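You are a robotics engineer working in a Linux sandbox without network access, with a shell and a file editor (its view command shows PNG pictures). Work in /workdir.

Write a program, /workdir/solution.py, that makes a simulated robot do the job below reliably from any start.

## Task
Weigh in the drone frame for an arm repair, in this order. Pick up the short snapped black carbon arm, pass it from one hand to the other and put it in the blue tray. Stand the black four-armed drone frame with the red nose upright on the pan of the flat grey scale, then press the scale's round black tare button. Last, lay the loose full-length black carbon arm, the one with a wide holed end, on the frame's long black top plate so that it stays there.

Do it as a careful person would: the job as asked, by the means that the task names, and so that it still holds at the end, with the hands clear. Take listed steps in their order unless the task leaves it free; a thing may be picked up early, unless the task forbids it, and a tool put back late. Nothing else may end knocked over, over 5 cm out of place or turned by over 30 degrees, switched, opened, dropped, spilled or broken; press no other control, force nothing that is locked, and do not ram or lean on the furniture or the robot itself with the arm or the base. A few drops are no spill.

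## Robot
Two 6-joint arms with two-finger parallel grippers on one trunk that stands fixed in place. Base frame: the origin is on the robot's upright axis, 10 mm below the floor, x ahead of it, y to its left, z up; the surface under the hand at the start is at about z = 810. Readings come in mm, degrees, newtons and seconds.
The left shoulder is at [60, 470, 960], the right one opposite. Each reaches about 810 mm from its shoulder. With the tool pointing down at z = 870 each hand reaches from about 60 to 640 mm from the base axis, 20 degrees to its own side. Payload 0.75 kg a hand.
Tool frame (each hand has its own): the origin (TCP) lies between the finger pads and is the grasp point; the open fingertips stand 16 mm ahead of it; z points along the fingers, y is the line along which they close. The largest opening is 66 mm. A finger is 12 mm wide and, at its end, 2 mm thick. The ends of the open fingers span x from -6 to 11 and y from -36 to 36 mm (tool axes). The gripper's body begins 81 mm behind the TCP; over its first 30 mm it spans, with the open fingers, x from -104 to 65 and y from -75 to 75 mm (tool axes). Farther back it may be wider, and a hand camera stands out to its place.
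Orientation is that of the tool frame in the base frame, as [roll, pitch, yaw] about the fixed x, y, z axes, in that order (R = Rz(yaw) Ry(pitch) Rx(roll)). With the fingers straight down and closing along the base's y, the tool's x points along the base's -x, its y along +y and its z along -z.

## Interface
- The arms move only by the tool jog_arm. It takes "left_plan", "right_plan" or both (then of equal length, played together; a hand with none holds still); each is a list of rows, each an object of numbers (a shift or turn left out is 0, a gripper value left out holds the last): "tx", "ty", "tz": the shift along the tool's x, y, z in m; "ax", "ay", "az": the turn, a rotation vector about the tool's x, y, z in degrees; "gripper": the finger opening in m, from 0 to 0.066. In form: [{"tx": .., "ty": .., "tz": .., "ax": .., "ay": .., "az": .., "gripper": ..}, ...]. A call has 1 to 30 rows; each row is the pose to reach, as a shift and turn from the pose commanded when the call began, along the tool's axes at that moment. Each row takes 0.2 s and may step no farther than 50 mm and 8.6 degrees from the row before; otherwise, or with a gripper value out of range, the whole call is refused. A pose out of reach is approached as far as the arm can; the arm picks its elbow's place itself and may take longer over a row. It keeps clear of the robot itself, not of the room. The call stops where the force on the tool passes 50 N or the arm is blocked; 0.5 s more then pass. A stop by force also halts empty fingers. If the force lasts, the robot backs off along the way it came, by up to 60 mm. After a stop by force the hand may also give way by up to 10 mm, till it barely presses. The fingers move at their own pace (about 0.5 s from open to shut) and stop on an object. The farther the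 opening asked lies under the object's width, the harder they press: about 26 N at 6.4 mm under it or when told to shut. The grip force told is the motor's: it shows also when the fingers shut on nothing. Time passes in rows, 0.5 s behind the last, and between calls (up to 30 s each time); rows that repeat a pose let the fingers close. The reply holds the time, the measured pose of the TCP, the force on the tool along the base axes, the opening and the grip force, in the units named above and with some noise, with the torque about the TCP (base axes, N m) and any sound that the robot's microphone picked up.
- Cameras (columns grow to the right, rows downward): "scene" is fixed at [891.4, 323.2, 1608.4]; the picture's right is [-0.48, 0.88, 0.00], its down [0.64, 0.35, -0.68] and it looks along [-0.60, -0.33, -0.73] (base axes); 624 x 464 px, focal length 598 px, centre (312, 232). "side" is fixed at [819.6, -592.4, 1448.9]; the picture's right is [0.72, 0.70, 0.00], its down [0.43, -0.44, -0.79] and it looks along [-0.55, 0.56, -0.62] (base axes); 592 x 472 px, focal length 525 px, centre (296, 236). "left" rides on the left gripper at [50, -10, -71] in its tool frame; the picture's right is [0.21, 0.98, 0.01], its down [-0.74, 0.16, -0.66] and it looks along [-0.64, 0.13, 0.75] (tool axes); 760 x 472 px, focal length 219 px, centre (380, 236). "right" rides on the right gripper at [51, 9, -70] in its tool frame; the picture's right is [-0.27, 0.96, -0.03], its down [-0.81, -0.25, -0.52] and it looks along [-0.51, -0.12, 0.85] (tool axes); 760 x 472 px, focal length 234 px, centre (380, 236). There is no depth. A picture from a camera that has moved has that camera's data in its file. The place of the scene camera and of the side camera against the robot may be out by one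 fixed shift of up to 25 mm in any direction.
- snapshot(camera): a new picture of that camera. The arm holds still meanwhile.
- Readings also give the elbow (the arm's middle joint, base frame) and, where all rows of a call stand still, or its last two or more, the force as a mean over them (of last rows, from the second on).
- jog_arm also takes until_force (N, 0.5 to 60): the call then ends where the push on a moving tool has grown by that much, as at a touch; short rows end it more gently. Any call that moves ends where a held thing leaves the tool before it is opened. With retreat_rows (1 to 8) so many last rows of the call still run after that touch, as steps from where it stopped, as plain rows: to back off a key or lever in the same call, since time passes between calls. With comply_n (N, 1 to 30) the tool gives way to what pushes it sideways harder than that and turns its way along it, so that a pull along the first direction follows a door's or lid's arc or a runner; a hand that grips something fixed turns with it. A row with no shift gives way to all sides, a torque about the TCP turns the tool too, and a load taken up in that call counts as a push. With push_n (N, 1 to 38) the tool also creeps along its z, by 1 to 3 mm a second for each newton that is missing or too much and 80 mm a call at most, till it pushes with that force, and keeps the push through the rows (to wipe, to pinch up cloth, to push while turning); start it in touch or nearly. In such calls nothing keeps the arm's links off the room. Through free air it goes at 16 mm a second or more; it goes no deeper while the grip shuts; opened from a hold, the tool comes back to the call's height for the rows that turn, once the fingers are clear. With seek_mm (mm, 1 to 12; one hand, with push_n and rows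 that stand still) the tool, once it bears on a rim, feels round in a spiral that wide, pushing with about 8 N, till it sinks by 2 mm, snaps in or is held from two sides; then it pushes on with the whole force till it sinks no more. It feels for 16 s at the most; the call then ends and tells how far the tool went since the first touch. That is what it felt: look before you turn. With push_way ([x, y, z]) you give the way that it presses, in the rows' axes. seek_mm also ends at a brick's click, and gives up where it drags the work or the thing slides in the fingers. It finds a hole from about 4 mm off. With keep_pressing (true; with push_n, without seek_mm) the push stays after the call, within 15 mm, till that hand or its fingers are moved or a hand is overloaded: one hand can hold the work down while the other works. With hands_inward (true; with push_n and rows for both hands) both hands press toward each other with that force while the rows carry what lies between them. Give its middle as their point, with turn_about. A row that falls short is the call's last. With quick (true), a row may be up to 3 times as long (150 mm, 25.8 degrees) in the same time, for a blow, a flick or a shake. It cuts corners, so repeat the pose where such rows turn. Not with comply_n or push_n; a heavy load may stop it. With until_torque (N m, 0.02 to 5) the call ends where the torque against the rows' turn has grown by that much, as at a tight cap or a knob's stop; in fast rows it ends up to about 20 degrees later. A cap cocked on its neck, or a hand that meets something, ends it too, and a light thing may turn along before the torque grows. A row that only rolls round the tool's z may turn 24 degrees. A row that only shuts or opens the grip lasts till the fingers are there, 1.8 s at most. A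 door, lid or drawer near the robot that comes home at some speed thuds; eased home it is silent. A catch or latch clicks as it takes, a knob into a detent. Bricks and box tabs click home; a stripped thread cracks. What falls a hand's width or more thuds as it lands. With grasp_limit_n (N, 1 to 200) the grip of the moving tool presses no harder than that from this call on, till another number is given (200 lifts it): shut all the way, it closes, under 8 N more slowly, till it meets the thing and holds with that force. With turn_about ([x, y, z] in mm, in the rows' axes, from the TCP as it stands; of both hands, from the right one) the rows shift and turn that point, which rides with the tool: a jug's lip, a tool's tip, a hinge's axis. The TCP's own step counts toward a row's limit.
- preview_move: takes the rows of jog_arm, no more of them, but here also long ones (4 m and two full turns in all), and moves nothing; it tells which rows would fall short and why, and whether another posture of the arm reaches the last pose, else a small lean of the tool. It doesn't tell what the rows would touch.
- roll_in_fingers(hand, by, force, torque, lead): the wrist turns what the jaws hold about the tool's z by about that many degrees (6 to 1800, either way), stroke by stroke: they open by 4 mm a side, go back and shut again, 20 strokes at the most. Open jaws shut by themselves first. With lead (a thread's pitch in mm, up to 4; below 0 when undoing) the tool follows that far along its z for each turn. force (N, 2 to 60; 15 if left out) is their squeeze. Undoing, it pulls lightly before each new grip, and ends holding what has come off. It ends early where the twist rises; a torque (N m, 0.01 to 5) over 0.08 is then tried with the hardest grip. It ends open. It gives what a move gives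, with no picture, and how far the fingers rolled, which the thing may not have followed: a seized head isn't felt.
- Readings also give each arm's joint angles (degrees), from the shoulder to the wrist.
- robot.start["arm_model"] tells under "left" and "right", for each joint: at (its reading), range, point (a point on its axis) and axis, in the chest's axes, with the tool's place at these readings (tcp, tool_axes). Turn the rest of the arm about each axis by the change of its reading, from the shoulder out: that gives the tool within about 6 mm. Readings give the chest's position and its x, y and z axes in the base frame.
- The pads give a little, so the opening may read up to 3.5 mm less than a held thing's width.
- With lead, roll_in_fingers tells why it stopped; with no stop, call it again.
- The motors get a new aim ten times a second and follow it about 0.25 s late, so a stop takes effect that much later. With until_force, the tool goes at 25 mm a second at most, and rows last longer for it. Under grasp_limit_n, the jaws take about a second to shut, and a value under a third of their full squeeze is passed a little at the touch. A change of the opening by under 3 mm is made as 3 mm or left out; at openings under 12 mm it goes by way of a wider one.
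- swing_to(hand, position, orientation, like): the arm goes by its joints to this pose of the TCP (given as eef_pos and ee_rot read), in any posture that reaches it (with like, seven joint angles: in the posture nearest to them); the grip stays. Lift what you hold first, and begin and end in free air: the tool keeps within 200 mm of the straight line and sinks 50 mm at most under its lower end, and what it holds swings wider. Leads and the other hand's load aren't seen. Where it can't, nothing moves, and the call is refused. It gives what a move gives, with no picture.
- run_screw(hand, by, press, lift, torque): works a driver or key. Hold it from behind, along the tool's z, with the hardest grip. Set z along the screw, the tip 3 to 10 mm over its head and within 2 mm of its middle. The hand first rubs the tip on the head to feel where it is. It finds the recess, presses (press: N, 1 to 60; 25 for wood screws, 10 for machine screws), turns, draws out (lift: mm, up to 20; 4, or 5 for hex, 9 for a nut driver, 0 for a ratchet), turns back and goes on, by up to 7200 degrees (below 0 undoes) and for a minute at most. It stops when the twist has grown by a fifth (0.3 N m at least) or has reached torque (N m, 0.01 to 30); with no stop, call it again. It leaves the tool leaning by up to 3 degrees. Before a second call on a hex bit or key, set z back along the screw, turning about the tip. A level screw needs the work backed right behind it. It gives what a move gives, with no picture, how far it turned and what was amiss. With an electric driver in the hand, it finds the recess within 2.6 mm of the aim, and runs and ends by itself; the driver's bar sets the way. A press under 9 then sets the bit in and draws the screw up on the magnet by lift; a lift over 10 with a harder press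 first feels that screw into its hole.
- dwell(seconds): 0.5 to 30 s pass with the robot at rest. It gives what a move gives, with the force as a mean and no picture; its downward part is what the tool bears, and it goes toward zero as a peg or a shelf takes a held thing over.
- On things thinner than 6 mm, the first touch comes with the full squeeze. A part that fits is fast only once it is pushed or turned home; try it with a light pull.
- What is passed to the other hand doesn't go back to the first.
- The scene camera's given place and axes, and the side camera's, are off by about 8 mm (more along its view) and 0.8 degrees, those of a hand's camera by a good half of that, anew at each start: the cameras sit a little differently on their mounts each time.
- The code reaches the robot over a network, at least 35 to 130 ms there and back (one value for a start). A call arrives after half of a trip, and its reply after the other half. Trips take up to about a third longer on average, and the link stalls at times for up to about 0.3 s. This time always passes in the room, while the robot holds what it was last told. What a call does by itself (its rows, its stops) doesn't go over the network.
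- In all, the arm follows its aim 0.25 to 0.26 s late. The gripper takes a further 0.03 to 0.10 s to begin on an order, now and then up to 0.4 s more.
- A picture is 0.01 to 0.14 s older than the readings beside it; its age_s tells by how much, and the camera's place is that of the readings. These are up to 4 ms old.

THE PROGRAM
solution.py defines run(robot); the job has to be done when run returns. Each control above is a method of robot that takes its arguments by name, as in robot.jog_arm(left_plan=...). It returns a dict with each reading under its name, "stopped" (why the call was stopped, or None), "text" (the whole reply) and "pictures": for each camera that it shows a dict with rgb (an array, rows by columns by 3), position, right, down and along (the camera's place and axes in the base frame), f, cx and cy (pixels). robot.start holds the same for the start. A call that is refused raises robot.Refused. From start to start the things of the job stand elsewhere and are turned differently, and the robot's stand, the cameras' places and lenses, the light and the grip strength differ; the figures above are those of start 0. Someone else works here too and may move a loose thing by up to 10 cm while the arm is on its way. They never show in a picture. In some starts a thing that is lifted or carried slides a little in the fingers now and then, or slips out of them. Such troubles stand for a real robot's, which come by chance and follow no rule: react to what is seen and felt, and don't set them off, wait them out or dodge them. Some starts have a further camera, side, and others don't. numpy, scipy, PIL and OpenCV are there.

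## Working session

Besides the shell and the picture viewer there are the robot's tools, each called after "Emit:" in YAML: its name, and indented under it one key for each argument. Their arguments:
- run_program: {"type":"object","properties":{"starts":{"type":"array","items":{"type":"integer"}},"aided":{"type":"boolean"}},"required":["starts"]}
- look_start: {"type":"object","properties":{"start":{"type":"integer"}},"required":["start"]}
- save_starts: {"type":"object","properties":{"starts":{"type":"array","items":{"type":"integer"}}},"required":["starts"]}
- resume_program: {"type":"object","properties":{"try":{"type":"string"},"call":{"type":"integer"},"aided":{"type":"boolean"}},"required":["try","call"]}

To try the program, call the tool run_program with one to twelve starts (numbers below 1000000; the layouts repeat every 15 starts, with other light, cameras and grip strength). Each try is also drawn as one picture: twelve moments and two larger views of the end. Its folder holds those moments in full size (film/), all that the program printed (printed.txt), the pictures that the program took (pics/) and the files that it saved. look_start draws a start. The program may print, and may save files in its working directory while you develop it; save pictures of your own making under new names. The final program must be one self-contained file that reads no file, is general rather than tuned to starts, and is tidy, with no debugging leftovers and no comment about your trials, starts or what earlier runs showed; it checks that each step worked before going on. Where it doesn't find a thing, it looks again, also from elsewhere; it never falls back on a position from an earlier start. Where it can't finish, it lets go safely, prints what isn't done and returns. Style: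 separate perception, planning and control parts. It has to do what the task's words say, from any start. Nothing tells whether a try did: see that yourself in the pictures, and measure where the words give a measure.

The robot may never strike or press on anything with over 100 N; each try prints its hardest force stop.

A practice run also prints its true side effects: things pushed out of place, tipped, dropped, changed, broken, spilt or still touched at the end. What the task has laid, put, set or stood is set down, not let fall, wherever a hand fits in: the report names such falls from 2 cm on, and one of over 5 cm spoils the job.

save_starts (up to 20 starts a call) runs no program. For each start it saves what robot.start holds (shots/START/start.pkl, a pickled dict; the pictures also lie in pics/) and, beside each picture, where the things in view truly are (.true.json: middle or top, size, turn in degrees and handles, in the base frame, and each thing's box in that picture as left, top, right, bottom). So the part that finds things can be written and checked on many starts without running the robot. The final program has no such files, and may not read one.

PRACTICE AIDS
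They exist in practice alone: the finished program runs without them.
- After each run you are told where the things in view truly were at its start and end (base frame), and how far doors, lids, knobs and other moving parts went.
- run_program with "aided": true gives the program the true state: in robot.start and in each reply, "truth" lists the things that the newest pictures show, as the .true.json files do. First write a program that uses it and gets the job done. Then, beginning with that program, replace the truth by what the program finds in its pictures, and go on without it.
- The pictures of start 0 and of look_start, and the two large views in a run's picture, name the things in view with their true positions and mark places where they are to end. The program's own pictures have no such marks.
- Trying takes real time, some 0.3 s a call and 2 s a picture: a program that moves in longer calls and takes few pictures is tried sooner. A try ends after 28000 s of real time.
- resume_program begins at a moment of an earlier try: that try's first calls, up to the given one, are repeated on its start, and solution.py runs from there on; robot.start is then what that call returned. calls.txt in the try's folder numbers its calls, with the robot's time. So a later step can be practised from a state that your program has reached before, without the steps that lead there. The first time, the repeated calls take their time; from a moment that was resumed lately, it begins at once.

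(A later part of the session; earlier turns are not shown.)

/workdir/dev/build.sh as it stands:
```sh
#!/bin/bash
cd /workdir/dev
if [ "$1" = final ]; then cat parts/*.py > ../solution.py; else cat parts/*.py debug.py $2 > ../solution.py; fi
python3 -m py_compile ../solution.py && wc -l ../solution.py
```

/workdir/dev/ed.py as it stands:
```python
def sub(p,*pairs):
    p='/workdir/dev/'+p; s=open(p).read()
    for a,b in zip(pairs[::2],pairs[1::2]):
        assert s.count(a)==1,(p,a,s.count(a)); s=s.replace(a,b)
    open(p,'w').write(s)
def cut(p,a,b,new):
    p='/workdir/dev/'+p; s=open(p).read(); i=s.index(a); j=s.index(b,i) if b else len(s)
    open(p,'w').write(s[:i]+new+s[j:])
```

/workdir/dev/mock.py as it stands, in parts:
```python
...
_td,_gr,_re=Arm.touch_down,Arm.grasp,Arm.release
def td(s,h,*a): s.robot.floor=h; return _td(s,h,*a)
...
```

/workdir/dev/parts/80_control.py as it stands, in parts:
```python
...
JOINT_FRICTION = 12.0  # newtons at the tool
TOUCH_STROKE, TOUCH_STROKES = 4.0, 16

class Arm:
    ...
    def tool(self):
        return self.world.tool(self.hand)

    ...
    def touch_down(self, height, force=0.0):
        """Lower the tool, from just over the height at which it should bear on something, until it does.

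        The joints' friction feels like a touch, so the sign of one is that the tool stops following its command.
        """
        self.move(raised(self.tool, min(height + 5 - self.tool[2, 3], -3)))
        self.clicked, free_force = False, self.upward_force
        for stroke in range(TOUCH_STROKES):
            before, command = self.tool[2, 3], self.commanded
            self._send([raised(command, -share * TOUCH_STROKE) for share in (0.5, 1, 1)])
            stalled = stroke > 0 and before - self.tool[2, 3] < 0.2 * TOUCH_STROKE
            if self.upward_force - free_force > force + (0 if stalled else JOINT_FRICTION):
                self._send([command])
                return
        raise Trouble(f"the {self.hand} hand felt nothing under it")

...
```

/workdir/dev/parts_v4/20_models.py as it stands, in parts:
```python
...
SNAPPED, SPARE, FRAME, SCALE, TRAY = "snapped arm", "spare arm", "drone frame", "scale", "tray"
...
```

Emit:
run_program:
  starts: [3035,2010,3047,3053]
  aided: true

```text
start 3035: the program ran to its end; ended at 208 s after 133 calls; force stops 0; side effects: none; picture: runs/026_start3035/film.png
truly, at the start (base frame, mm): snapped carbon arm middle [508.0, -183.0, 803.0], turned 125.0 degrees; parts tray top [391.0, 303.0, 803.0], turned 0.0 degrees; drone frame middle [646.0, 134.0, 818.0], turned -80.0 degrees; bench scale pan top [423.0, 134.0, 819.0], turned -83.0 degrees; bench scale tare button middle [326.0, 68.0, 820.0], slid to -0.0 (shut 0.0, open 2.0); spare carbon arm middle [303.0, -38.0, 803.0], turned 116.0 degrees; carbon top plate middle [634.0, 132.0, 832.0], turned -80.0 degrees; bench scale middle [405.0, 132.0, 810.0], turned -83.0 degrees; parts tray middle [391.0, 303.0, 812.0], turned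 0.0 degrees; drone battery socket middle [579.0, 118.0, 830.0], turned -80.0 degrees; battery checker middle [647.0, -136.0, 814.0], turned -86.0 degrees; rear left drone arm middle [601.0, 184.0, 807.0], turned 138.0 degrees; rear right drone arm middle [621.0, 72.0, 807.0], turned -118.0 degrees; middle plate with press nuts middle [655.0, 136.0, 812.0], turned -80.0 degrees; main plug of the large battery middle [679.0, -281.0, 805.0], turned 74.0 degrees; crosswise carbon strip end middle [532.0, 442.0, 801.0], turned to 0.0 degrees (shut -100.0, open 100.0)
truly, at the end (base frame, mm): snapped carbon arm middle [393.0, 307.0, 807.0], turned 0.0 degrees; parts tray top [390.0, 306.0, 803.0], turned 0.0 degrees; drone frame middle [425.0, 131.0, 836.0], turned -83.0 degrees; bench scale pan top [423.0, 134.0, 819.0], turned -83.0 degrees; bench scale tare button middle [326.0, 67.0, 820.0], slid to -0.0 (shut 0.0, open 2.0); spare carbon arm middle [410.0, 132.0, 854.0], turned 97.0 degrees; carbon top plate middle [412.0, 129.0, 850.0], turned -83.0 degrees; parts tray middle [390.0, 306.0, 812.0], turned 0.0 degrees; rear left drone arm middle [382.0, 183.0, 825.0], turned 135.0 degrees; drone battery socket middle [357.0, 119.0, 848.0], turned -83.0 degrees; front left drone arm middle [471.0, 194.0, 825.0], turned 59.0 degrees; plate screw middle [366.0, 110.0, 849.0], turned -83.0 degrees; plate screw middle [460.0, 149.0, 849.0], turned -83.0 degrees; plate screw middle [474.0, 150.0, 854.0], turned -83.0 degrees; crosswise carbon strip end middle [532.0, 442.0, 801.0], turned to 0.0 degrees (shut -100.0, open 100.0); bench scale middle [405.0, 132.0, 810.0], turned -83.0 degrees
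truly, parts that move: bench scale tare button slides from 0 (shut) to 2 (open) mm: -0 at the start, -0 to 2 on the way, -0 at the end; crosswise carbon strip end turns from -100 (shut) to 100 (open) degrees: 0 at the start, 0 to 0 on the way, 0 at the end; woven carbon strip end turns from -100 (shut) to 100 (open) degrees: -0 at the start, -0 to -0 on the way, -0 at the end; lengthwise carbon strip end turns from -100 (shut) to 100 (open) degrees: -0 at the start, -0 to -0 on the way, -0 at the end; flight camera turns from 5 (shut) to 50 (open) degrees: 35 at the start, 35 to 35 on the way, 35 at the end
The job is done.

start 2010: the program ran to its end; ended at 189 s after 131 calls; force stops 0; side effects: none; picture: runs/026_start2010/film.png
truly, at the start (base frame, mm): snapped carbon arm middle [350.0, -341.0, 812.0], turned -14.0 degrees; parts tray top [435.0, 277.0, 812.0], turned 164.0 degrees; drone frame middle [657.0, -129.0, 827.0], turned -94.0 degrees; bench scale pan top [440.0, -76.0, 828.0], turned -103.0 degrees; bench scale tare button middle [326.0, -107.0, 829.0], slid to -0.0 (shut 0.0, open 2.0); spare carbon arm middle [417.0, -196.0, 812.0], turned -4.0 degrees; carbon top plate middle [645.0, -128.0, 841.0], turned -94.0 degrees; bench scale middle [422.0, -72.0, 819.0], turned -103.0 degrees; parts tray middle [435.0, 277.0, 821.0], turned 164.0 degrees; battery checker middle [487.0, -383.0, 823.0], turned -150.0 degrees; drone battery socket middle [588.0, -128.0, 839.0], turned -94.0 degrees; rear right drone arm middle [618.0, -183.0, 816.0], turned -132.0 degrees; rear left drone arm middle [625.0, -70.0, 816.0], turned 124.0 degrees; crosswise carbon strip end middle [653.0, 194.0, 810.0], turned to 0.0 degrees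 (shut -100.0, open 100.0); middle plate with press nuts middle [666.0, -129.0, 821.0], turned -94.0 degrees; crosswise carbon strip middle [643.0, 268.0, 810.0], turned -82.0 degrees
truly, at the end (base frame, mm): snapped carbon arm middle [437.0, 279.0, 816.0], turned 14.0 degrees; parts tray top [434.0, 277.0, 812.0], turned 164.0 degrees; drone frame middle [441.0, -75.0, 845.0], turned -102.0 degrees; bench scale pan top [440.0, -76.0, 828.0], turned -103.0 degrees; bench scale tare button middle [326.0, -107.0, 829.0], slid to -0.0 (shut 0.0, open 2.0); spare carbon arm middle [428.0, -75.0, 863.0], turned 79.0 degrees; carbon top plate middle [429.0, -72.0, 859.0], turned -102.0 degrees; parts tray middle [434.0, 277.0, 821.0], turned 164.0 degrees; battery checker middle [487.0, -383.0, 823.0], turned -150.0 degrees; rear right drone arm middle [394.0, -123.0, 834.0], turned -140.0 degrees; front right drone arm middle [481.0, -141.0, 834.0], turned -64.0 degrees; drone battery socket middle [373.0, -65.0, 857.0], turned -102.0 degrees; middle plate with press nuts middle [450.0, -77.0, 839.0], turned -102.0 degrees; carbon nose plate middle [494.0, -86.0, 866.0], turned -102.0 degrees; bench scale middle [422.0, -72.0, 819.0], turned -103.0 degrees; red camera guards middle [499.0, -87.0, 847.0], turned -102.0 degrees
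truly, parts that move: bench scale tare button slides from 0 (shut) to 2 (open) mm: -0 at the start, -0 to 2 on the way, -0 at the end; crosswise carbon strip end turns from -100 (shut) to 100 (open) degrees: 0 at the start, 0 to 0 on the way, 0 at the end; woven carbon strip end turns from -100 (shut) to 100 (open) degrees: -0 at the start, -0 to -0 on the way, -0 at the end; lengthwise carbon strip end turns from -100 (shut) to 100 (open) degrees: -0 at the start, -0 to -0 on the way, -0 at the end; flight camera turns from 5 (shut) to 50 (open) degrees: 35 at the start, 35 to 35 on the way, 35 at the end
The job is done.

start 3047: the program ran to its end; ended at 202 s after 133 calls; force stops 0; side effects: none; picture: runs/026_start3047/film.png
truly, at the start (base frame, mm): snapped carbon arm middle [486.0, -221.0, 805.0], turned -71.0 degrees; parts tray top [298.0, 339.0, 805.0], turned -62.0 degrees; drone frame middle [645.0, 50.0, 820.0], turned -81.0 degrees; bench scale pan top [416.0, 54.0, 820.0], turned -82.0 degrees; bench scale tare button middle [321.0, -15.0, 821.0], slid to -0.0 (shut 0.0, open 2.0); spare carbon arm middle [445.0, -93.0, 805.0], turned 156.0 degrees; carbon top plate middle [633.0, 48.0, 834.0], turned -81.0 degrees; bench scale middle [398.0, 51.0, 811.0], turned -82.0 degrees; drone battery socket middle [578.0, 35.0, 831.0], turned -81.0 degrees; parts tray middle [298.0, 339.0, 813.0], turned -62.0 degrees; rear right drone arm middle [619.0, -12.0, 809.0], turned -119.0 degrees; rear left drone arm middle [601.0, 100.0, 809.0], turned 137.0 degrees; battery checker middle [622.0, -262.0, 815.0], turned -120.0 degrees; middle plate with press nuts middle [654.0, 51.0, 813.0], turned -81.0 degrees; carbon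 nose plate middle [699.0, 58.0, 840.0], turned -81.0 degrees; front right drone arm middle [706.0, 2.0, 809.0], turned -43.0 degrees
truly, at the end (base frame, mm): snapped carbon arm middle [296.0, 345.0, 809.0], turned 118.0 degrees; parts tray top [297.0, 340.0, 805.0], turned -62.0 degrees; drone frame middle [417.0, 51.0, 838.0], turned -83.0 degrees; bench scale pan top [416.0, 54.0, 820.0], turned -82.0 degrees; bench scale tare button middle [321.0, -15.0, 821.0], slid to -0.0 (shut 0.0, open 2.0); spare carbon arm middle [403.0, 56.0, 855.0], turned -83.0 degrees; carbon top plate middle [404.0, 49.0, 852.0], turned -83.0 degrees; parts tray middle [297.0, 340.0, 813.0], turned -62.0 degrees; crosswise carbon strip end middle [515.0, 368.0, 803.0], turned to 0.0 degrees (shut -100.0, open 100.0); rear left drone arm middle [374.0, 103.0, 827.0], turned 135.0 degrees; crosswise carbon strip middle [539.0, 439.0, 803.0], turned -108.0 degrees; front left drone arm middle [462.0, 114.0, 827.0], turned 59.0 degrees; drone battery socket middle [349.0, 38.0, 849.0], turned -83.0 degrees; plate screw middle [358.0, 30.0, 851.0], turned -83.0 degrees; bench scale middle [398.0, 51.0, 811.0], turned -82.0 degrees; middle plate with press nuts middle [425.0, 52.0, 831.0], turned -83.0 degrees
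truly, parts that move: bench scale tare button slides from 0 (shut) to 2 (open) mm: -0 at the start, -0 to 2 on the way, -0 at the end; crosswise carbon strip end turns from -100 (shut) to 100 (open) degrees: 0 at the start, 0 to 0 on the way, 0 at the end; woven carbon strip end turns from -100 (shut) to 100 (open) degrees: -0 at the start, -0 to -0 on the way, -0 at the end; flight camera turns from 5 (shut) to 50 (open) degrees: 35 at the start, 35 to 35 on the way, 35 at the end
The job is done.

start 3053: the program ran to its end; ended at 210 s after 138 calls; force stops 0; side effects: none; picture: runs/026_start3053/film.png
truly, at the start (base frame, mm): snapped carbon arm middle [300.0, -217.0, 802.0], turned -74.0 degrees; parts tray top [435.0, 219.0, 802.0], turned -6.0 degrees; drone frame middle [603.0, -22.0, 817.0], turned -88.0 degrees; bench scale pan top [383.0, 10.0, 817.0], turned -83.0 degrees; bench scale tare button middle [286.0, -57.0, 818.0], slid to -0.0 (shut 0.0, open 2.0); spare carbon arm middle [374.0, -340.0, 802.0], turned -76.0 degrees; carbon top plate middle [591.0, -22.0, 831.0], turned -88.0 degrees; bench scale middle [365.0, 8.0, 808.0], turned -83.0 degrees; battery checker middle [462.0, -258.0, 812.0], turned -97.0 degrees; parts tray middle [435.0, 219.0, 810.0], turned -6.0 degrees; drone battery socket middle [535.0, -28.0, 828.0], turned -88.0 degrees; rear left drone arm middle [565.0, 34.0, 806.0], turned 130.0 degrees; rear right drone arm middle [569.0, -80.0, 806.0], turned -126.0 degrees; crosswise carbon strip end middle [489.0, 317.0, 800.0], turned to 0.0 degrees (shut -100.0, open 100.0); main plug of the large battery middle [580.0, -437.0, 803.0], turned 67.0 degrees; middle plate with press nuts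 middle [612.0, -21.0, 810.0], turned -88.0 degrees
truly, at the end (base frame, mm): snapped carbon arm middle [435.0, 220.0, 806.0], turned -6.0 degrees; parts tray top [435.0, 219.0, 802.0], turned -6.0 degrees; drone frame middle [380.0, 16.0, 835.0], turned -83.0 degrees; bench scale pan top [383.0, 11.0, 817.0], turned -83.0 degrees; bench scale tare button middle [287.0, -56.0, 818.0], slid to -0.0 (shut 0.0, open 2.0); spare carbon arm middle [368.0, 7.0, 852.0], turned -82.0 degrees; carbon top plate middle [368.0, 14.0, 849.0], turned -83.0 degrees; battery checker middle [462.0, -258.0, 812.0], turned -97.0 degrees; crosswise carbon strip end middle [489.0, 317.0, 800.0], turned to 0.0 degrees (shut -100.0, open 100.0); parts tray middle [435.0, 219.0, 810.0], turned -6.0 degrees; crosswise carbon strip middle [545.0, 367.0, 800.0], turned -138.0 degrees; rear left drone arm middle [338.0, 68.0, 824.0], turned 135.0 degrees; main plug of the large battery middle [580.0, -437.0, 803.0], turned 67.0 degrees; front left drone arm middle [427.0, 79.0, 824.0], turned 59.0 degrees; large battery black lead middle [589.0, -477.0, 813.0]; woven carbon strip end middle [604.0, 302.0, 800.0], turned to -0.0 degrees (shut -100.0, open 100.0)
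truly, parts that move: bench scale tare button slides from 0 (shut) to 2 (open) mm: -0 at the start, -0 to 2 on the way, -0 at the end; crosswise carbon strip end turns from -100 (shut) to 100 (open) degrees: 0 at the start, 0 to 0 on the way, 0 at the end; woven carbon strip end turns from -100 (shut) to 100 (open) degrees: -0 at the start, -0 to -0 on the way, -0 at the end; lengthwise carbon strip end turns from -100 (shut) to 100 (open) degrees: -0 at the start, -0 to -0 on the way, -0 at the end; flight camera turns from 5 (shut) to 50 (open) degrees: 35 at the start, 35 to 35 on the way, 35 at the end
The job is done.
```

```bash
cd /workdir/dev; ./tt '026_*'; ./an 026 160; grep -h GRASP ../runs/026_*/log.txt | awk '{printf "%s ", $NF}'; echo; awk '/SET_DOWN snapped/{f=1} /STAND_FRAME/{f=0} f' ../runs/026_start3035/log.txt | cut -c1-150 | tail -24
```

```text
== 026_start2010
  833.4(5) 2.1(6) 4.0(8) 0.0(15) 0.1(12)  => -2.3
  833.8(7) 3.7(6) 0.7(11) 0.0(4)  => 0.4
  874.9(3) 3.4(5) 0.4(6) 0.0(3)  => 0.0
  845.8(6) 2.5(8) 0.9(12) 0.1(18) 0.0(13)  => 0.1
  833.3(6) 4.8(6) 0.9(10) 0.0(19) 0.1(15)  => 0.6
  878.6(6) 4.3(6) 1.8(8) 1.3(11) 0.2(13) 0.1(8)  => -2.0
== 026_start3035
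  828.4(5) 4.2(5) 2.1(7) 0.2(11) 0.1(9)  => -0.5
  824.4(5) 4.6(7) 0.4(13) 0.2(3)  => 0.2
  856.8(4) 4.1(5) 1.6(6) -0.2(11) 0.0(5)  => 0.1
  840.0(6) 4.1(7) 1.1(10) 0.8(14) 0.1(13)  => 0.9
  819.5(5) 3.1(6) 0.1(12) 0.0(10)  => 0.8
  873.6(5) 5.4(5) 0.3(10) 0.1(4)  => -2.0
== 026_start3047
  828.4(5) 3.3(5) 3.3(5) 1.2(12) 0.0(14) 0.0(12)  => -2.7
  828.3(4) 4.7(5) 0.6(12) 0.0(6)  => -0.7
  858.9(4) 3.1(4) 0.3(7) 0.1(3)  => -0.1
  842.5(6) 2.8(8) 1.5(11) 0.1(16) 0.0(14)  => 0.1
  826.5(5) 3.8(4) 1.1(8) 0.1(12) 0.0(10)  => 1.8
  879.4(5) 2.5(5) 4.1(6) 0.4(7) 0.0(4)  => -0.3
== 026_start3053
  815.1(6) 3.8(5) 1.6(13) 0.1(27) 0.1(15)  => -1.1
  821.1(5) 4.3(5) 1.6(7) 0.4(11) -0.2(3)  => -0.1
  856.1(3) 3.4(4) 2.6(7) 0.0(9) 0.0(5)  => -0.5
  836.7(5) 2.3(6) 2.0(12) -0.1(16) 0.1(13)  => -0.1
  817.3(6) 2.7(9) 0.5(22) -0.1(12)  => 1.3
  871.2(4) 2.3(5) 4.3(7) 0.4(9) -0.1(7)  => -2.2
== 026_start2010: -2.3 0.4 0.0 0.1 0.6 -2.0  L 28.0  clicks 1 carries 4 plans 4
 #37 PIC left: dr! 0.77/0.6/42 tr 0.99/0.6/1 sn 0.90/0.6/2
 spare arm NOT SEEN (432.0,-78.8,81.2 y79 t0,0) [-0.3 0. 2.3 2.5 3.3 0.9] true [428. -76. 888. 903.] 79.0 5

== 026_start3035: -0.5 0.2 0.1 0.9 0.8 -2.0  L 28.5  clicks 1 carries 4 plans 4
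 #41 PIC side: dr 0.97/0.8/1 tr! 0.93/0.8/41 sc 0.90/1.0/1 sp 0.99/1.0/0 sn 0.96/0.6/1
 #84 PIC left: dr 0.92/0.9/0 tr 0.99/0.7/1 sc! 0.66/0.3/37 sn 0.99/1.0/5
 scale NOT SEEN (403.3,137.5,0.5 y7 t0,0) true [405. 132. 801. 819.] 7.0 0
 spare arm NOT SEEN (413.1,132.9,80.5 y97 t-0,-0) [-0.1 0.2 1.7 0.7 2.7 2.1] true [413. 128. 881. 892.] 96.0 3
#69 side tr* 0.93/0.9/50,5;
== 026_start3047: -2.7 -0.7 -0.1 0.1 1.8 -0.3  L 28.5  clicks 1 carries 4 plans 4

== 026_start3053: -1.1 -0.1 -0.5 -0.1 1.3 -2.2  L 28.5  clicks 1 carries 4 plans 4
 #37 PIC side: dr 0.98/1.0/0 tr! 0.94/0.6/55 sc 0.94/0.9/1 sp 0.98/1.0/0 sn 0.97/0.6/0
 drone frame NOT SEEN (604.2,-17.9,-0.0 y2 t-0,-0) true [603. -22. 799. 834.] 2.0 0
 spare arm NOT SEEN (375.0,12.2,82.7 y-84 t-0,0) [-0. -0.4 2.3 0.9 3.7 1.2] true [373. 9. 881. 894.] -83.0 4
#135 right dr* 0.88/0.7/34,0;
10.7 13.7 41.7 10.8 10.8 13.6 40.6 11.6 10.5 13.7 42.5 10.9 10.8 13.7 39.6 11.1 
      snapped arm seen (389.7,308.8,43.7 y0 t1,-1) [-1.1  0.4  0.8  0.   0.6 -0.1] true [393. 303. 843. 850.] 0.0 1
      tray seen (388.5,309.6,-0.5 y-179 t0,-0)  true [391. 303. 801. 823.] 0.0 0
    #43 t88 l n5  [359.4 304.5 828.2] F [-1.  4.  5.] gap 28.7 13.6 
        miss [-1.5  1.9 -3.7] 0.8deg q [ 45.   9. 145. -97.  28. -43.] 
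    #44 t89 l n4  [361.  302.8 831.8] F [ 6. -4. -1.] gap 28.7 13.6 
        miss [ 0.2  0.2 -0.1] 0.3deg q [ 45.   8. 145. -98.  28. -43.] 
  DOWN
    #45 t90 l n4  [362.4 303.  824.4] F [ 2. -1.  5.] gap 28.7 13.6 
        miss [1.4 0.4 0.5] 0.2deg q [  44.   10.  145. -102.   28.  -39.] 
    #46 t92 l n3  [362.6 303.  819.8] F [2. 1. 7.] gap 28.7 13.5 
    #47 t93 l n3  [364.  302.3 819.4] F [-2.  3. 13.] gap 28.7 13.5 
    #48 t94 l n1  [363.2 303.2 819.2] F [-1. -0.  3.] gap 28.7 13.6 
  TOUCH miss 0.2
    #49 t94 l n1  [361.5 305.2 819.8] F [ 2. -5. -1.] gap 28.7 13.6 
    #50 t95 l n1  [361.  305.7 820.1] F [ 4. -5. -4.] gap 28.7 13.5 
    #51 t96 l n1  [361.1 306.  822.3] F [ 4. -4. -3.] gap 28.7 13.5 
    #52 t98 l n5  [361.8 304.6 823. ] F [ 3. -6. -9.] gap 28.7 31.7 
    #53 t99 l n4  [363.1 302.8 855.5] F [-1.  0. -9.] gap 28.7 31.7 
        miss [ 1.4 -2.4  2.6] 0.5deg q [ 45.   3. 144. -87.  28. -56.] 
    #54 t101 l n7  [324.8 302.2 901.2] F [ 9. -8. -5.] gap 28.7 65.7 
        miss [ 0.6 -0.7  0.3] 0.5deg q [ 52. -10. 146. -66.  35. -73.] 
    #55 PIC left: dr 0.97/0.5/1 tr 0.99/0.9/14 sc 0.97/0.5/3 sn 0.95/1.0/1
      snapped arm seen (389.2,313.5,3.4 y1 t-0,-0)  true [393. 307. 805. 810.] 0.0 0
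      tray seen (388.0,311.1,-0.5 y-180 t0,-0)  true [390. 306. 801. 823.] 0.0 0
```

```bash
cd /workdir/dev; cat > e.py <<'E'
from ed import sub
sub('parts/80_control.py',
'''            stalled = stroke > 0 and before - self.tool[2, 3] < 0.2 * TOUCH_STROKE
            if self.upward_force - free_force > force + (0 if stalled else JOINT_FRICTION):
''','''            followed = (before - self.tool[2, 3]) / TOUCH_STROKE if stroke else 1.0
            if self.upward_force - free_force > force + followed * JOINT_FRICTION:
''')
sub('parts/80_control.py',
'''        The joints' friction feels like a touch, so the sign of one is that the tool stops following its command.
''','''        The joints' friction feels like a touch, so a small force counts only as far as the tool stops following
        its command. The first stroke may just take up slack.
''')
E
python3 e.py; sed -n 1,60p mock.py | cut -c1-220
```

```text
"""Kinematic stand-in with perfect eyes: checks logic, reach and row limits."""
import sys,glob,os,time
exec(compile(''.join(open(f).read() for f in sorted(glob.glob('/workdir/dev/'+os.environ.get('PARTS','parts')+'/*.py'))),'/workdir/solution.py','exec'))
from common import load,truth
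from proto import truth_poses
np.set_printoptions(precision=0,suppress=True,linewidth=200)
NM=dict(snapped=SNAPPED,spare=SPARE,drone=FRAME,scale=SCALE,tray=TRAY)
class Rob:
    class Refused(Exception): pass
    def __init__(s,st): s.start=st; s.c={h:read_pose(st,h) for h in HANDS}; s.g={h:66. for h in HANDS}; s.n=0; s.floor=None; s.width={h:0 for h in HANDS}; s.warn=set()
    def rep(s,stop=None):
        r={'stopped':stop,'text':''}; s.n+=1
        for h in HANDS: r[h+'_eef_pos']=s.c[h][:3,3]; r[h+'_ee_rot']=Rotation.from_matrix(s.c[h][:3,:3]).as_euler('xyz',degrees=True); r[h+'_finger_gap']=max(s.g[h],s.width[h])
        return r
    def hit(s,h,T):
        st=[f.name for f in __import__('traceback').extract_stack()]
        if 'travel' not in st or 'move' in st: return
        w=s.w; load=w.held_by(h); P=apply(T,np.vstack([HAND_CORNERS,FINGER_TIP]+([apply(inverse(w.grip(load)),SHAPES[load].corners)] if load else [])))
        s.low=min(getattr(s,'low',999),P[:,2].min()-w.bench)
        for n in w.places:
            if n!=load:
                L=apply(inverse(w.frame(n)),P)
                for sl in SHAPES[n].slabs:
                    for p in L[L[:,2]<sl.high+10]:
                        if cv2.pointPolygonTest(sl.outline.astype(np.float32),tuple(p[:2]),True)>-8: s.warn.add(f'HIT {load}-{n}')
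    def swing_to(s,**k): return s.rep()
    def jog_arm(s,until_force=None,**k):
        (key,rows),=k.items(); h=key[:-5]; c0=s.c[h]; assert len(rows)<=30; K=s.w.kinematics[h]
        for r in rows:
            T=c0@pose(rotation([r['ax'],r['ay'],r['az']]),np.array([r['tx'],r['ty'],r['tz']])*1000); d,a=separation(T,s.c[h]); assert d<50 and a<8.6
            q=K.backward(T)
            if np.abs(q-K.backward(s.c[h])).max()>30: s.warn.add('jump')
            if (q<K.limits[:,0]+.1).any() or (q>K.limits[:,1]-.1).any() or q[4]<5 or q[2]<14: s.warn.add(f'limit{np.argmax((q<K.limits[:,0]+.1)|(q>K.limits[:,1]-.1)|(q<[-999,-999,14,-999,5,-999]))}@'+'/'.join(f.name for 
            s.hit(h,T)
            s.c[h]=T; s.g[h]=r.get('gripper',s.g[h]/1000)*1000
            if until_force and T[2,3]<s.floor: s.c[h]=raised(T,s.floor-T[2,3]); return s.rep('as was asked')
        return s.rep()
FRAME_LAG_PER_LEVER=0; LAGS*=0; LAGS_PER_LEVER*=0
_td,_gr,_re=Arm.touch_down,Arm.grasp,Arm.release
def td(s,h,*a): s.robot.floor=h; return _td(s,h,*a)
def gr(s,n,*a): s.robot.width[s.hand]=40 if n==FRAME and abs((inverse(s.world.frame(n))@s.tool)[1,3])<25 else 11; s.robot.log.append(s.hand[0]+':'+n[:2]); return _gr(s,n,*a)
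def re(s,*a): _re(s,*a); s.robot.width[s.hand]=0
Arm.touch_down,Arm.grasp,Arm.release=td,gr,re
def search(s,p,n):
    w=s.robot.w=s.world; w.estimate.state[w.estimate.columns['bench']]=s.robot.W[SCALE][2,3]-BENCH_GUESS; w.places[n]=w._flat_place(n,s.robot.W[n]); return True
def study(s,p,w): s.world.unconfirmed.clear(); return set(SHAPES)
Eyes.search,Eyes.study,Eyes.take,Eyes.display_digits=search,study,lambda s,c:None,lambda s,c:1
_dn=Job.make_out
def mo(s,n,h):
    if getattr(s,'g',None) is not None and sys._getframe(1).f_code.co_name=='draw_frame_nearer': s.world.places[n]=s.world._flat_place(n,sys._getframe(1).f_locals['goal'].pose); s.robot.log.insert(0,'DRAG')
    s.g=1; return _dn(s,n,h)
Job.make_out=mo
def overlaps(W,n):
    m={}
    for k in W:
        im=np.zeros((700,500),np.uint8)
        for sl in SHAPES[k].slabs: cv2.fillPoly(im,[((apply(W[k],at_height(sl.outline,0))[:,:2]+[0,700])/2).astype(np.int32)],1)
        m[k]=im
    return any((cv2.dilate(m[n],np.ones((7,7)))&m[k]).any() for k in W if k!=n) or W[n][0,3]<290
rng=np.random.default_rng(int(sys.argv[4]) if len(sys.argv)>4 else 0)
```

```bash
cd /workdir/dev; cat > e.py <<'E'
from ed import sub
sub('mock.py',"r[h+'_eef_pos']=s.c[h][:3,3];","e=max(0,s.floor-s.c[h][2,3]) if s.floor and h==s.fh else 0; r[h+'_wrist_force']=[0,0,e]; r[h+'_eef_pos']=s.c[h][:3,3]+[0,0,e];")
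sub('mock.py',"def td(s,h,*a): s.robot.floor=h; return _td(s,h,*a)","def td(s,h,*a): s.robot.floor=h; s.robot.fh=s.hand; _td(s,h,*a); s.robot.floor=None")
E
python3 e.py; (timeout 500 python3 mock.py 0 8 > o1.txt 2>&1 & timeout 500 python3 mock.py 8 15 > o2.txt 2>&1; wait); cat o1.txt o2.txt | cut -c1-170 | tail -32; cat > plan1.py <<'E'

_PLAN = {1: [('slip', (SNAPPED, False), .6), ('slip', (FRAME, True), .7)], 9: [('slip', (SNAPPED, True), .9), ('slip', (SPARE, True), .8)], 0: [('push',)]}
E
./build.sh dev "faults.py plan1.py"
```

```text
0  88 35 r:sn l:sn r:dr r:sp The job is done.
1  87 39 r:sn l:sn r:dr r:sp The job is done.
2  91 39 r:sn l:sn l:dr r:sp The job is done.
3  90 37 r:sn l:sn l:dr r:sp The job is done.
4  87 39 r:sn l:sn r:dr r:sp The job is done.
5  92 36 r:sn l:sn l:dr l:sp The job is done.
6  92 36 r:sn l:sn r:dr r:sp The job is done.
7  89 39 r:sn l:sn r:dr r:sp The job is done.
8  89 35 r:sn l:sn r:dr r:sp The job is done.
9  86 39 r:sn l:sn l:dr r:sp The job is done.
10  87 39 r:sn l:sn l:dr r:sp The job is done.
11  92 37 r:sn l:sn r:dr r:sp The job is done.
12  90 38 r:sn l:sn l:dr r:sp The job is done.
13  85 38 r:sn l:sn l:dr l:sp The job is done.
14  88 39 r:sn l:sn l:dr r:sp The job is done.
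1942 ../solution.py
```

Emit:
run_program:
  starts: [3046,3054,3045]
  aided: true

```text
start 3046: the program ran to its end; ended at 244 s after 164 calls; force stops 0; side effects: none; picture: runs/027_start3046/film.png
truly, at the start (base frame, mm): snapped carbon arm middle [463.0, -353.0, 792.0], turned 90.0 degrees; parts tray top [350.0, 311.0, 792.0], turned 87.0 degrees; drone frame middle [639.0, -67.0, 807.0], turned -83.0 degrees; bench scale pan top [413.0, -49.0, 808.0], turned -87.0 degrees; bench scale tare button middle [312.0, -109.0, 809.0], slid to -0.0 (shut 0.0, open 2.0); spare carbon arm middle [351.0, -289.0, 792.0], turned -79.0 degrees; carbon top plate middle [626.0, -68.0, 821.0], turned -83.0 degrees; bench scale middle [395.0, -50.0, 799.0], turned -87.0 degrees; battery checker middle [608.0, -381.0, 803.0], turned -91.0 degrees; parts tray middle [350.0, 311.0, 801.0], turned 87.0 degrees; drone battery socket middle [571.0, -79.0, 819.0], turned -83.0 degrees; rear left drone arm middle [596.0, -15.0, 796.0], turned 135.0 degrees; main plug of the large battery middle [649.0, -483.0, 794.0], turned 71.0 degrees; rear right drone arm middle [610.0, -128.0, 796.0], turned -121.0 degrees; crosswise carbon strip end middle [575.0, 263.0, 790.0], turned to 0.0 degrees (shut -100.0, open 100.0); large flight battery middle [694.0, -472.0, 808.0], turned -91.0 degrees
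truly, at the end (base frame, mm): snapped carbon arm middle [347.0, 309.0, 796.0], turned -92.0 degrees; parts tray top [348.0, 310.0, 792.0], turned 87.0 degrees; drone frame middle [409.0, -53.0, 825.0], turned -89.0 degrees; bench scale pan top [411.0, -52.0, 808.0], turned -88.0 degrees; bench scale tare button middle [308.0, -110.0, 809.0], slid to -0.0 (shut 0.0, open 2.0); spare carbon arm middle [399.0, -51.0, 843.0], turned -88.0 degrees; carbon top plate middle [397.0, -53.0, 839.0], turned -89.0 degrees; parts tray middle [348.0, 310.0, 801.0], turned 87.0 degrees; crosswise carbon strip middle [548.0, 333.0, 790.0], turned -69.0 degrees; rear right drone arm middle [375.0, -110.0, 814.0], turned -127.0 degrees; drone battery socket middle [341.0, -58.0, 837.0], turned -89.0 degrees; crosswise carbon strip end middle [575.0, 263.0, 790.0], turned to 0.0 degrees (shut -100.0, open 100.0); front right drone arm middle [464.0, -108.0, 814.0], turned -51.0 degrees; battery checker middle [608.0, -381.0, 803.0], turned -91.0 degrees; middle plate with press nuts middle [418.0, -52.0, 819.0], turned -88.0 degrees; bench scale middle [393.0, -53.0, 799.0], turned -88.0 degrees
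truly, parts that move: bench scale tare button slides from 0 (shut) to 2 (open) mm: -0 at the start, -0 to 2 on the way, -0 at the end; crosswise carbon strip end turns from -100 (shut) to 100 (open) degrees: 0 at the start, 0 to 0 on the way, 0 at the end; woven carbon strip end turns from -100 (shut) to 100 (open) degrees: -0 at the start, -0 to -0 on the way, -0 at the end; lengthwise carbon strip end turns from -100 (shut) to 100 (open) degrees: -0 at the start, -0 to -0 on the way, -0 at the end; flight camera turns from 5 (shut) to 50 (open) degrees: 35 at the start, 35 to 35 on the way, 35 at the end
FAULTS [('slip', ('snapped arm', False), 0.6), ('slip', ('drone frame', True), 0.7)]
Trouble: the snapped arm slipped out of the right hand.
Trouble: the drone frame slipped out of the right hand.
The job is done.

start 3054: the program ran to its end; ended at 212 s after 136 calls; force stops 0; side effects: snapped carbon arm was let fall 3 cm into its place; picture: runs/027_start3054/film.png
truly, at the start (base frame, mm): snapped carbon arm middle [402.0, -283.0, 805.0], turned 30.0 degrees; parts tray top [332.0, 363.0, 806.0], turned -142.0 degrees; drone frame middle [590.0, 24.0, 820.0], turned -85.0 degrees; bench scale pan top [366.0, 42.0, 821.0], turned -97.0 degrees; bench scale tare button middle [256.0, 1.0, 822.0], slid to -0.0 (shut 0.0, open 2.0); spare carbon arm middle [274.0, -223.0, 805.0], turned -79.0 degrees; carbon top plate middle [578.0, 23.0, 834.0], turned -85.0 degrees; bench scale middle [348.0, 44.0, 812.0], turned -97.0 degrees; drone battery socket middle [522.0, 14.0, 832.0], turned -85.0 degrees; parts tray middle [332.0, 363.0, 814.0], turned -142.0 degrees; rear right drone arm middle [559.0, -36.0, 809.0], turned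 -123.0 degrees; rear left drone arm middle [550.0, 78.0, 809.0], turned 133.0 degrees; battery checker middle [545.0, -304.0, 816.0], turned -50.0 degrees; middle plate with press nuts middle [599.0, 25.0, 814.0], turned -85.0 degrees; crosswise carbon strip end middle [459.0, 384.0, 803.0], turned to -0.0 degrees (shut -100.0, open 100.0)
truly, at the end (base frame, mm): snapped carbon arm middle [344.0, 356.0, 810.0], turned -141.0 degrees; parts tray top [332.0, 363.0, 806.0], turned -142.0 degrees; drone frame middle [366.0, 44.0, 838.0], turned -98.0 degrees; bench scale pan top [366.0, 42.0, 821.0], turned -97.0 degrees; bench scale tare button middle [256.0, 0.0, 822.0], slid to -0.0 (shut 0.0, open 2.0); spare carbon arm middle [354.0, 50.0, 856.0], turned -114.0 degrees; carbon top plate middle [353.0, 46.0, 852.0], turned -98.0 degrees; parts tray middle [332.0, 363.0, 814.0], turned -142.0 degrees; crosswise carbon strip end middle [459.0, 384.0, 803.0], turned to -0.0 degrees (shut -100.0, open 100.0); woven carbon strip end middle [522.0, 399.0, 803.0], turned to -0.0 degrees (shut -100.0, open 100.0); crosswise carbon strip middle [516.0, 433.0, 803.0], turned -140.0 degrees; battery checker middle [545.0, -304.0, 816.0], turned -50.0 degrees; rear left drone arm middle [338.0, 106.0, 827.0], turned 120.0 degrees; main plug of the large battery middle [586.0, -392.0, 807.0], turned 69.0 degrees; front left drone arm middle [426.0, 93.0, 827.0], turned 44.0 degrees; drone battery socket middle [297.0, 50.0, 850.0], turned -98.0 degrees
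truly, parts that move: bench scale tare button slides from 0 (shut) to 2 (open) mm: -0 at the start, -0 to 2 on the way, -0 at the end; crosswise carbon strip end turns from -100 (shut) to 100 (open) degrees: -0 at the start, -0 to -0 on the way, -0 at the end; woven carbon strip end turns from -100 (shut) to 100 (open) degrees: -0 at the start, -0 to -0 on the way, -0 at the end; flight camera turns from 5 (shut) to 50 (open) degrees: 35 at the start, 35 to 35 on the way, 35 at the end; lengthwise carbon strip end turns from -100 (shut) to 100 (open) degrees: -0 at the start, -0 to -0 on the way, -0 at the end
FAULTS [('slip', ('snapped arm', True), 0.9), ('slip', ('spare arm', True), 0.8)]
Trouble: the snapped arm slipped out of the left hand.
Trouble: the spare arm slipped out of the right hand.
The job is done.

start 3045: the program ran to its end; ended at 225 s after 152 calls; force stops 0; side effects: none; picture: runs/027_start3045/film.png
truly, at the start (base frame, mm): snapped carbon arm middle [350.0, -341.0, 812.0], turned -14.0 degrees; parts tray top [435.0, 277.0, 812.0], turned 164.0 degrees; drone frame middle [657.0, -129.0, 827.0], turned -94.0 degrees; bench scale pan top [440.0, -76.0, 828.0], turned -103.0 degrees; bench scale tare button middle [326.0, -107.0, 829.0], slid to -0.0 (shut 0.0, open 2.0); spare carbon arm middle [417.0, -196.0, 812.0], turned -4.0 degrees; carbon top plate middle [645.0, -128.0, 841.0], turned -94.0 degrees; bench scale middle [422.0, -72.0, 819.0], turned -103.0 degrees; parts tray middle [435.0, 277.0, 821.0], turned 164.0 degrees; battery checker middle [487.0, -383.0, 823.0], turned -150.0 degrees; drone battery socket middle [588.0, -128.0, 839.0], turned -94.0 degrees; rear right drone arm middle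 [618.0, -183.0, 816.0], turned -132.0 degrees; rear left drone arm middle [625.0, -70.0, 816.0], turned 124.0 degrees; crosswise carbon strip end middle [653.0, 194.0, 810.0], turned to 0.0 degrees (shut -100.0, open 100.0); crosswise carbon strip middle [643.0, 268.0, 810.0], turned -82.0 degrees; middle plate with press nuts middle [666.0, -129.0, 821.0], turned -94.0 degrees
truly, at the end (base frame, mm): snapped carbon arm middle [438.0, 278.0, 816.0], turned 14.0 degrees; parts tray top [436.0, 277.0, 812.0], turned 163.0 degrees; drone frame middle [438.0, -76.0, 845.0], turned -102.0 degrees; bench scale pan top [440.0, -76.0, 828.0], turned -103.0 degrees; bench scale tare button middle [326.0, -107.0, 829.0], slid to -0.0 (shut 0.0, open 2.0); spare carbon arm middle [424.0, -81.0, 863.0], turned 78.0 degrees; carbon top plate middle [426.0, -73.0, 859.0], turned -102.0 degrees; parts tray middle [436.0, 277.0, 821.0], turned 163.0 degrees; battery checker middle [487.0, -383.0, 823.0], turned -150.0 degrees; rear right drone arm middle [391.0, -123.0, 834.0], turned -140.0 degrees; front right drone arm middle [477.0, -143.0, 834.0], turned -64.0 degrees; drone battery socket middle [370.0, -65.0, 857.0], turned -102.0 degrees; middle plate with press nuts middle [447.0, -78.0, 839.0], turned -102.0 degrees; carbon nose plate middle [491.0, -88.0, 866.0], turned -102.0 degrees; bench scale middle [422.0, -72.0, 819.0], turned -103.0 degrees; red camera guards middle [496.0, -89.0, 847.0], turned -102.0 degrees
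truly, parts that move: bench scale tare button slides from 0 (shut) to 2 (open) mm: -0 at the start, -0 to 2 on the way, -0 at the end; crosswise carbon strip end turns from -100 (shut) to 100 (open) degrees: 0 at the start, 0 to 0 on the way, 0 at the end; woven carbon strip end turns from -100 (shut) to 100 (open) degrees: -0 at the start, -0 to -0 on the way, -0 at the end; lengthwise carbon strip end turns from -100 (shut) to 100 (open) degrees: -0 at the start, -0 to -0 on the way, -0 at the end; flight camera turns from 5 (shut) to 50 (open) degrees: 35 at the start, 35 to 35 on the way, 35 at the end
FAULTS [('push',)]
The job is done.
```

```bash
cd /workdir/dev; ./tt '027_*'; ./an 027 130; awk '/LAY_SPARE/{f=1} f' ../runs/027_start3054/log.txt | grep -v "miss \[" | cut -c1-170 | tail -22
```

```text
== 027_start3045
  833.8(5) 4.3(5) 2.0(10) 0.0(17) 0.1(12)  => -0.8
  835.5(6) 4.2(6) 1.6(8) 0.6(14) 0.0(8)  => -1.2
  821.1(6) 0.3(12) 0.1(17) 0.1(11)  => 4.9
  874.7(4) 4.3(4) 0.9(6) 0.1(9) 0.1(5)  => -0.1
  848.0(6) 2.8(5) 2.8(10) 0.1(16) 0.0(14)  => 0.1
  834.6(6) 5.7(6) 1.3(10) 0.1(6)  => 0.3
  879.1(6) 4.7(6) 1.8(9) 0.4(12) 0.0(8)  => -0.7
== 027_start3046
  811.2(4) 3.7(5) 0.9(8) 0.0(5)  => -0.2
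  824.9(4) 4.8(5) 3.0(6) 0.3(11) 0.0(7)  => -2.8
  817.3(6) 3.8(6) 1.8(11) 0.2(21) 0.0(11)  => -1.8
  849.0(4) 4.8(3) 0.5(6) 0.0(3)  => -0.2
  828.2(5) 2.5(7) 1.9(11) 0.1(18) 0.0(15)  => -0.3
  809.5(6) 3.6(8) 0.7(20) -0.1(12)  => 0.8
  864.9(4) 3.0(6) 3.6(6) 0.6(10) 0.0(5)  => -2.9
== 027_start3054
  824.8(5) 4.7(5) 1.4(8) 0.0(13) 0.1(10)  => 0.2
  868.2(4) 4.6(4) 0.5(7) 0.1(2)  => -0.5
  843.5(5) 4.0(6) 0.5(11) 0.8(15) 0.9(19) 0.0(15)  => -0.6
  822.3(6) 3.1(12) 0.0(24) 0.1(13)  => 2.1
  822.9(6) 3.9(8) 0.1(16) 0.0(11)  => 1.5
  875.0(6) 4.8(5) 1.4(9) 0.3(9) 0.1(6)  => -1.3
== 027_start3045: -0.8 -1.2 4.9 -0.1 0.1 0.3 -0.7  L 28.0  clicks 1 carries 4 plans 5
 #133 PIC right: dr! 0.87/0.2/62 sc 0.99/0.3/5
 spare arm NOT SEEN (433.7,-85.8,78.9 y77 t-0,0) [-1.9 0.1 3. 1.9 3.5 0.1] true [423. -81. 886. 900.] 78.0 4

== 027_start3046: -0.2 -2.8 -1.8 -0.2 -0.3 0.8 -2.9  L 28.5  clicks 1 carries 7 plans 6
TROUBLE the snapped arm slipped out of the right hand
FIND snapped arm
 #37 PIC right: sc 0.89/0.5/23 sp! 0.98/0.3/31 sn 0.99/0.7/1
 #39 PIC right: dr 0.95/0.4/3 sc! 0.92/0.5/41 sn 0.99/0.7/0
 #44 PIC right: dr 0.96/0.4/1 sc! 0.89/0.5/36 sn 0.99/0.7/0
TROUBLE the drone frame slipped out of the right hand
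FIND drone frame
 spare arm NOT SEEN (402.3,-44.6,80.3 y-88 t-0,0) [-2.5 -0.3 5.1 1.2 10.3 0.4] true [397. -50. 866. 894.] -88.0 10
#23 scene sn* 0.96/1.0/0;#53 scene sc* 0.94/1.0/43,1;
== 027_start3054: 0.2 -0.5 -0.6 2.1 1.5 -1.3  L 28.5  clicks 1 carries 5 plans 5
TROUBLE the snapped arm slipped out of the left hand
FIND snapped arm
 drone frame NOT SEEN (595.7,20.1,-0.2 y5 t0,0) true [590. 24. 803. 837.] 5.0 0
TROUBLE the spare arm slipped out of the right hand
FIND spare arm
 spare arm NOT SEEN (360.2,46.5,50.6 y-98 t0,0) true [ 332. -164. 803. 808.] -93.0 0
 #105 PIC right: dr! 0.82/0.9/53 tr 0.96/0.6/6 sc 0.98/0.3/10 sp 0.98/1.0/6
 spare arm NOT SEEN (362.2,45.9,84.3 y-113 t-0,0) [-1.1 -0.4 2. 0.2 3.6 0.2] true [356. 49. 886. 899.] -112.0 4

    #124 t199 r n1  [351.8  40.2 868.4] F [-3. -5.  6.] gap 11.1 65.9 
  TOUCH miss -1.3
    #125 t200 r n1  [351.4  39.6 868.2] F [-1. -3. -4.] gap 11.1 65.9 
    #126 t201 r n1  [350.4  39.1 868.4] F [-4. -6. -6.] gap 11.1 65.9 
    #127 t202 r n1  [350.3  39.2 868.5] F [ 7. 12. -4.] gap 11.1 65.9 
    #128 t202 r n1  [350.1  39.3 869.8] F [-1. -2. -7.] gap 11.1 65.9 
    #129 t203 r n1  [351.1  39.2 871.7] F [ 5.  8. -6.] gap 11.1 65.9 
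    #130 t205 r n5  [350.9  40.9 873.8] F [10. 17. -4.] gap 28.9 65.9 
    #131 t206 r n5  [350.9  40.8 905.4] F [ 2.  3. -8.] gap 28.9 65.9 
    #132 t208 r n7  [344.5  20.2 960.3] F [10. 16. -2.] gap 65.9 65.9 
    #133 PIC right: dr 0.93/0.8/2 tr 0.87/0.3/2 sc 0.87/0.6/3 sp 0.98/0.4/1
      spare arm seen (359.0,47.3,50.4 y-114 t0,0)  true [354.  50. 853. 858.] -114.0 0
      drone frame seen (370.9,41.3,17.9 y-8 t0,0)  true [366.  44. 821. 855.] -8.0 0
    #134 t212 r n15  [ 299.9 -365.6 1005.5] F [10.  5.  1.] gap 65.9 65.9 
    #135 PIC scene: dr 0.96/0.9/5 tr 0.91/0.8/4 sc 0.94/0.8/1 sp 0.94/0.2/2 sn 0.96/1.0/3
    #136 PIC side: dr 0.96/0.9/3 tr 0.94/1.0/0 sc 0.77/0.8/2 sp 0.98/0.3/2 sn 0.99/1.0/1
END bench 804.1 arms [-0.7  0.  -0.7  1.7 -0.1 -1.6 -0.7 -4.   1.1  0.1] [-0.8  0.5 -0.4  3.5  0.3  0.8  7.1  2.6  2.4 -0.4] sizes [ 0.9 -0.3] [-0.7 -0.5] [-0.2  0.1] [ 0
   drone frame (371.2,41.4,17.8 y-8 t0,-0) [366.  44. 821. 855.] -8.0 0
   tray (340.4,361.2,-0.3 y-142 t0,1) [332. 363. 803. 826.] -142.0 0
   scale (353.6,41.9,0.4 y-7 t0,0) [348.  44. 803. 821.] -7.0 0
   spare arm (359.4,47.4,50.5 y-114 t-0,0) [354.  50. 853. 858.] -114.0 0
   snapped arm (351.7,354.2,4.0 y-141 t-0,0) [344. 356. 807. 812.] -141.0 0
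```

```bash
cd /workdir/dev; sed -i 's/^TOUCH_STROKE, TOUCH_STROKES = 4.0, 16/TOUCH_STROKE, TOUCH_STROKES = 3.0, 20/' parts/80_control.py; ./build.sh final; cd ..; awk 'length>120{print FILENAME": "FNR}' solution.py; python3 -m pyflakes solution.py 2>&1 | head; python3 - <<'E'
import re,ast,collections
s=open('/workdir/solution.py').read(); t=ast.parse(s)
c=collections.Counter(re.findall(r'[A-Za-z_]\w*',s))
names=set()
for n in ast.walk(t):
    if isinstance(n,(ast.FunctionDef,ast.ClassDef)): names.add(n.name)
    if isinstance(n,ast.Name) and isinstance(n.ctx,ast.Store): names.add(n.id)
    if isinstance(n,ast.Attribute) and isinstance(n.ctx,ast.Store): names.add(n.attr)
    if isinstance(n,ast.arg): names.add(n.arg)
print([n for n in names if c[n]<2])
E
grep -n -i "open(\|pickle\|truth\|imwrite\|debug\|trial\|print(\|start [0-9]\|TODO" solution.py; grep -n "#" solution.py | grep -v "=====" | cut -c1-130; tail -5 solution.py | cat -A | tail -4
```

```text
1819 ../solution.py
python3.13: No module named pyflakes
['__getitem__']
1811:                print("The job is done.")
1814:            print(f"Trouble: {trouble}.")
1819:        print(f"Not done: {words}.")
28:# Geometry (millimetres and degrees; poses are 4 x 4 matrices)
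150:# Models of the things and of the robot
231:# What a thing can rest on: the middle of that surface and half its size.
260:BOARD_FRONT, BOARD_TOP = 180.0, 830.0  # of the board that carries the arms
327:# Perception, part 1: outlines in one picture
619:# Perception, part 2: one least-squares estimate from all that was seen and felt
689:# Perception, part 3: the belief about the robot and the things
907:# Perception, part 4: looking for things
1078:# Planning
1349:# Control
1353:# Friction and weight leave each joint off its command by an angle that depends on whether it last moved
1354:# forward or back, and on the lever that the tool has on it (degrees, and degrees per metre).
1358:JOINT_FRICTION = 12.0  # newtons at the tool
1529:# The job
1557:    # ---- getting about ----
1591:    # ---- finding things ----
1636:    # ---- picking up and setting down ----
1689:    # ---- the steps ----
1767:    # ---- the order of work ----
    with contextlib.suppress(Trouble):$
        job.let_go()$
    for words, _ in job.open_steps():$
        print(f"Not done: {words}.")$
```

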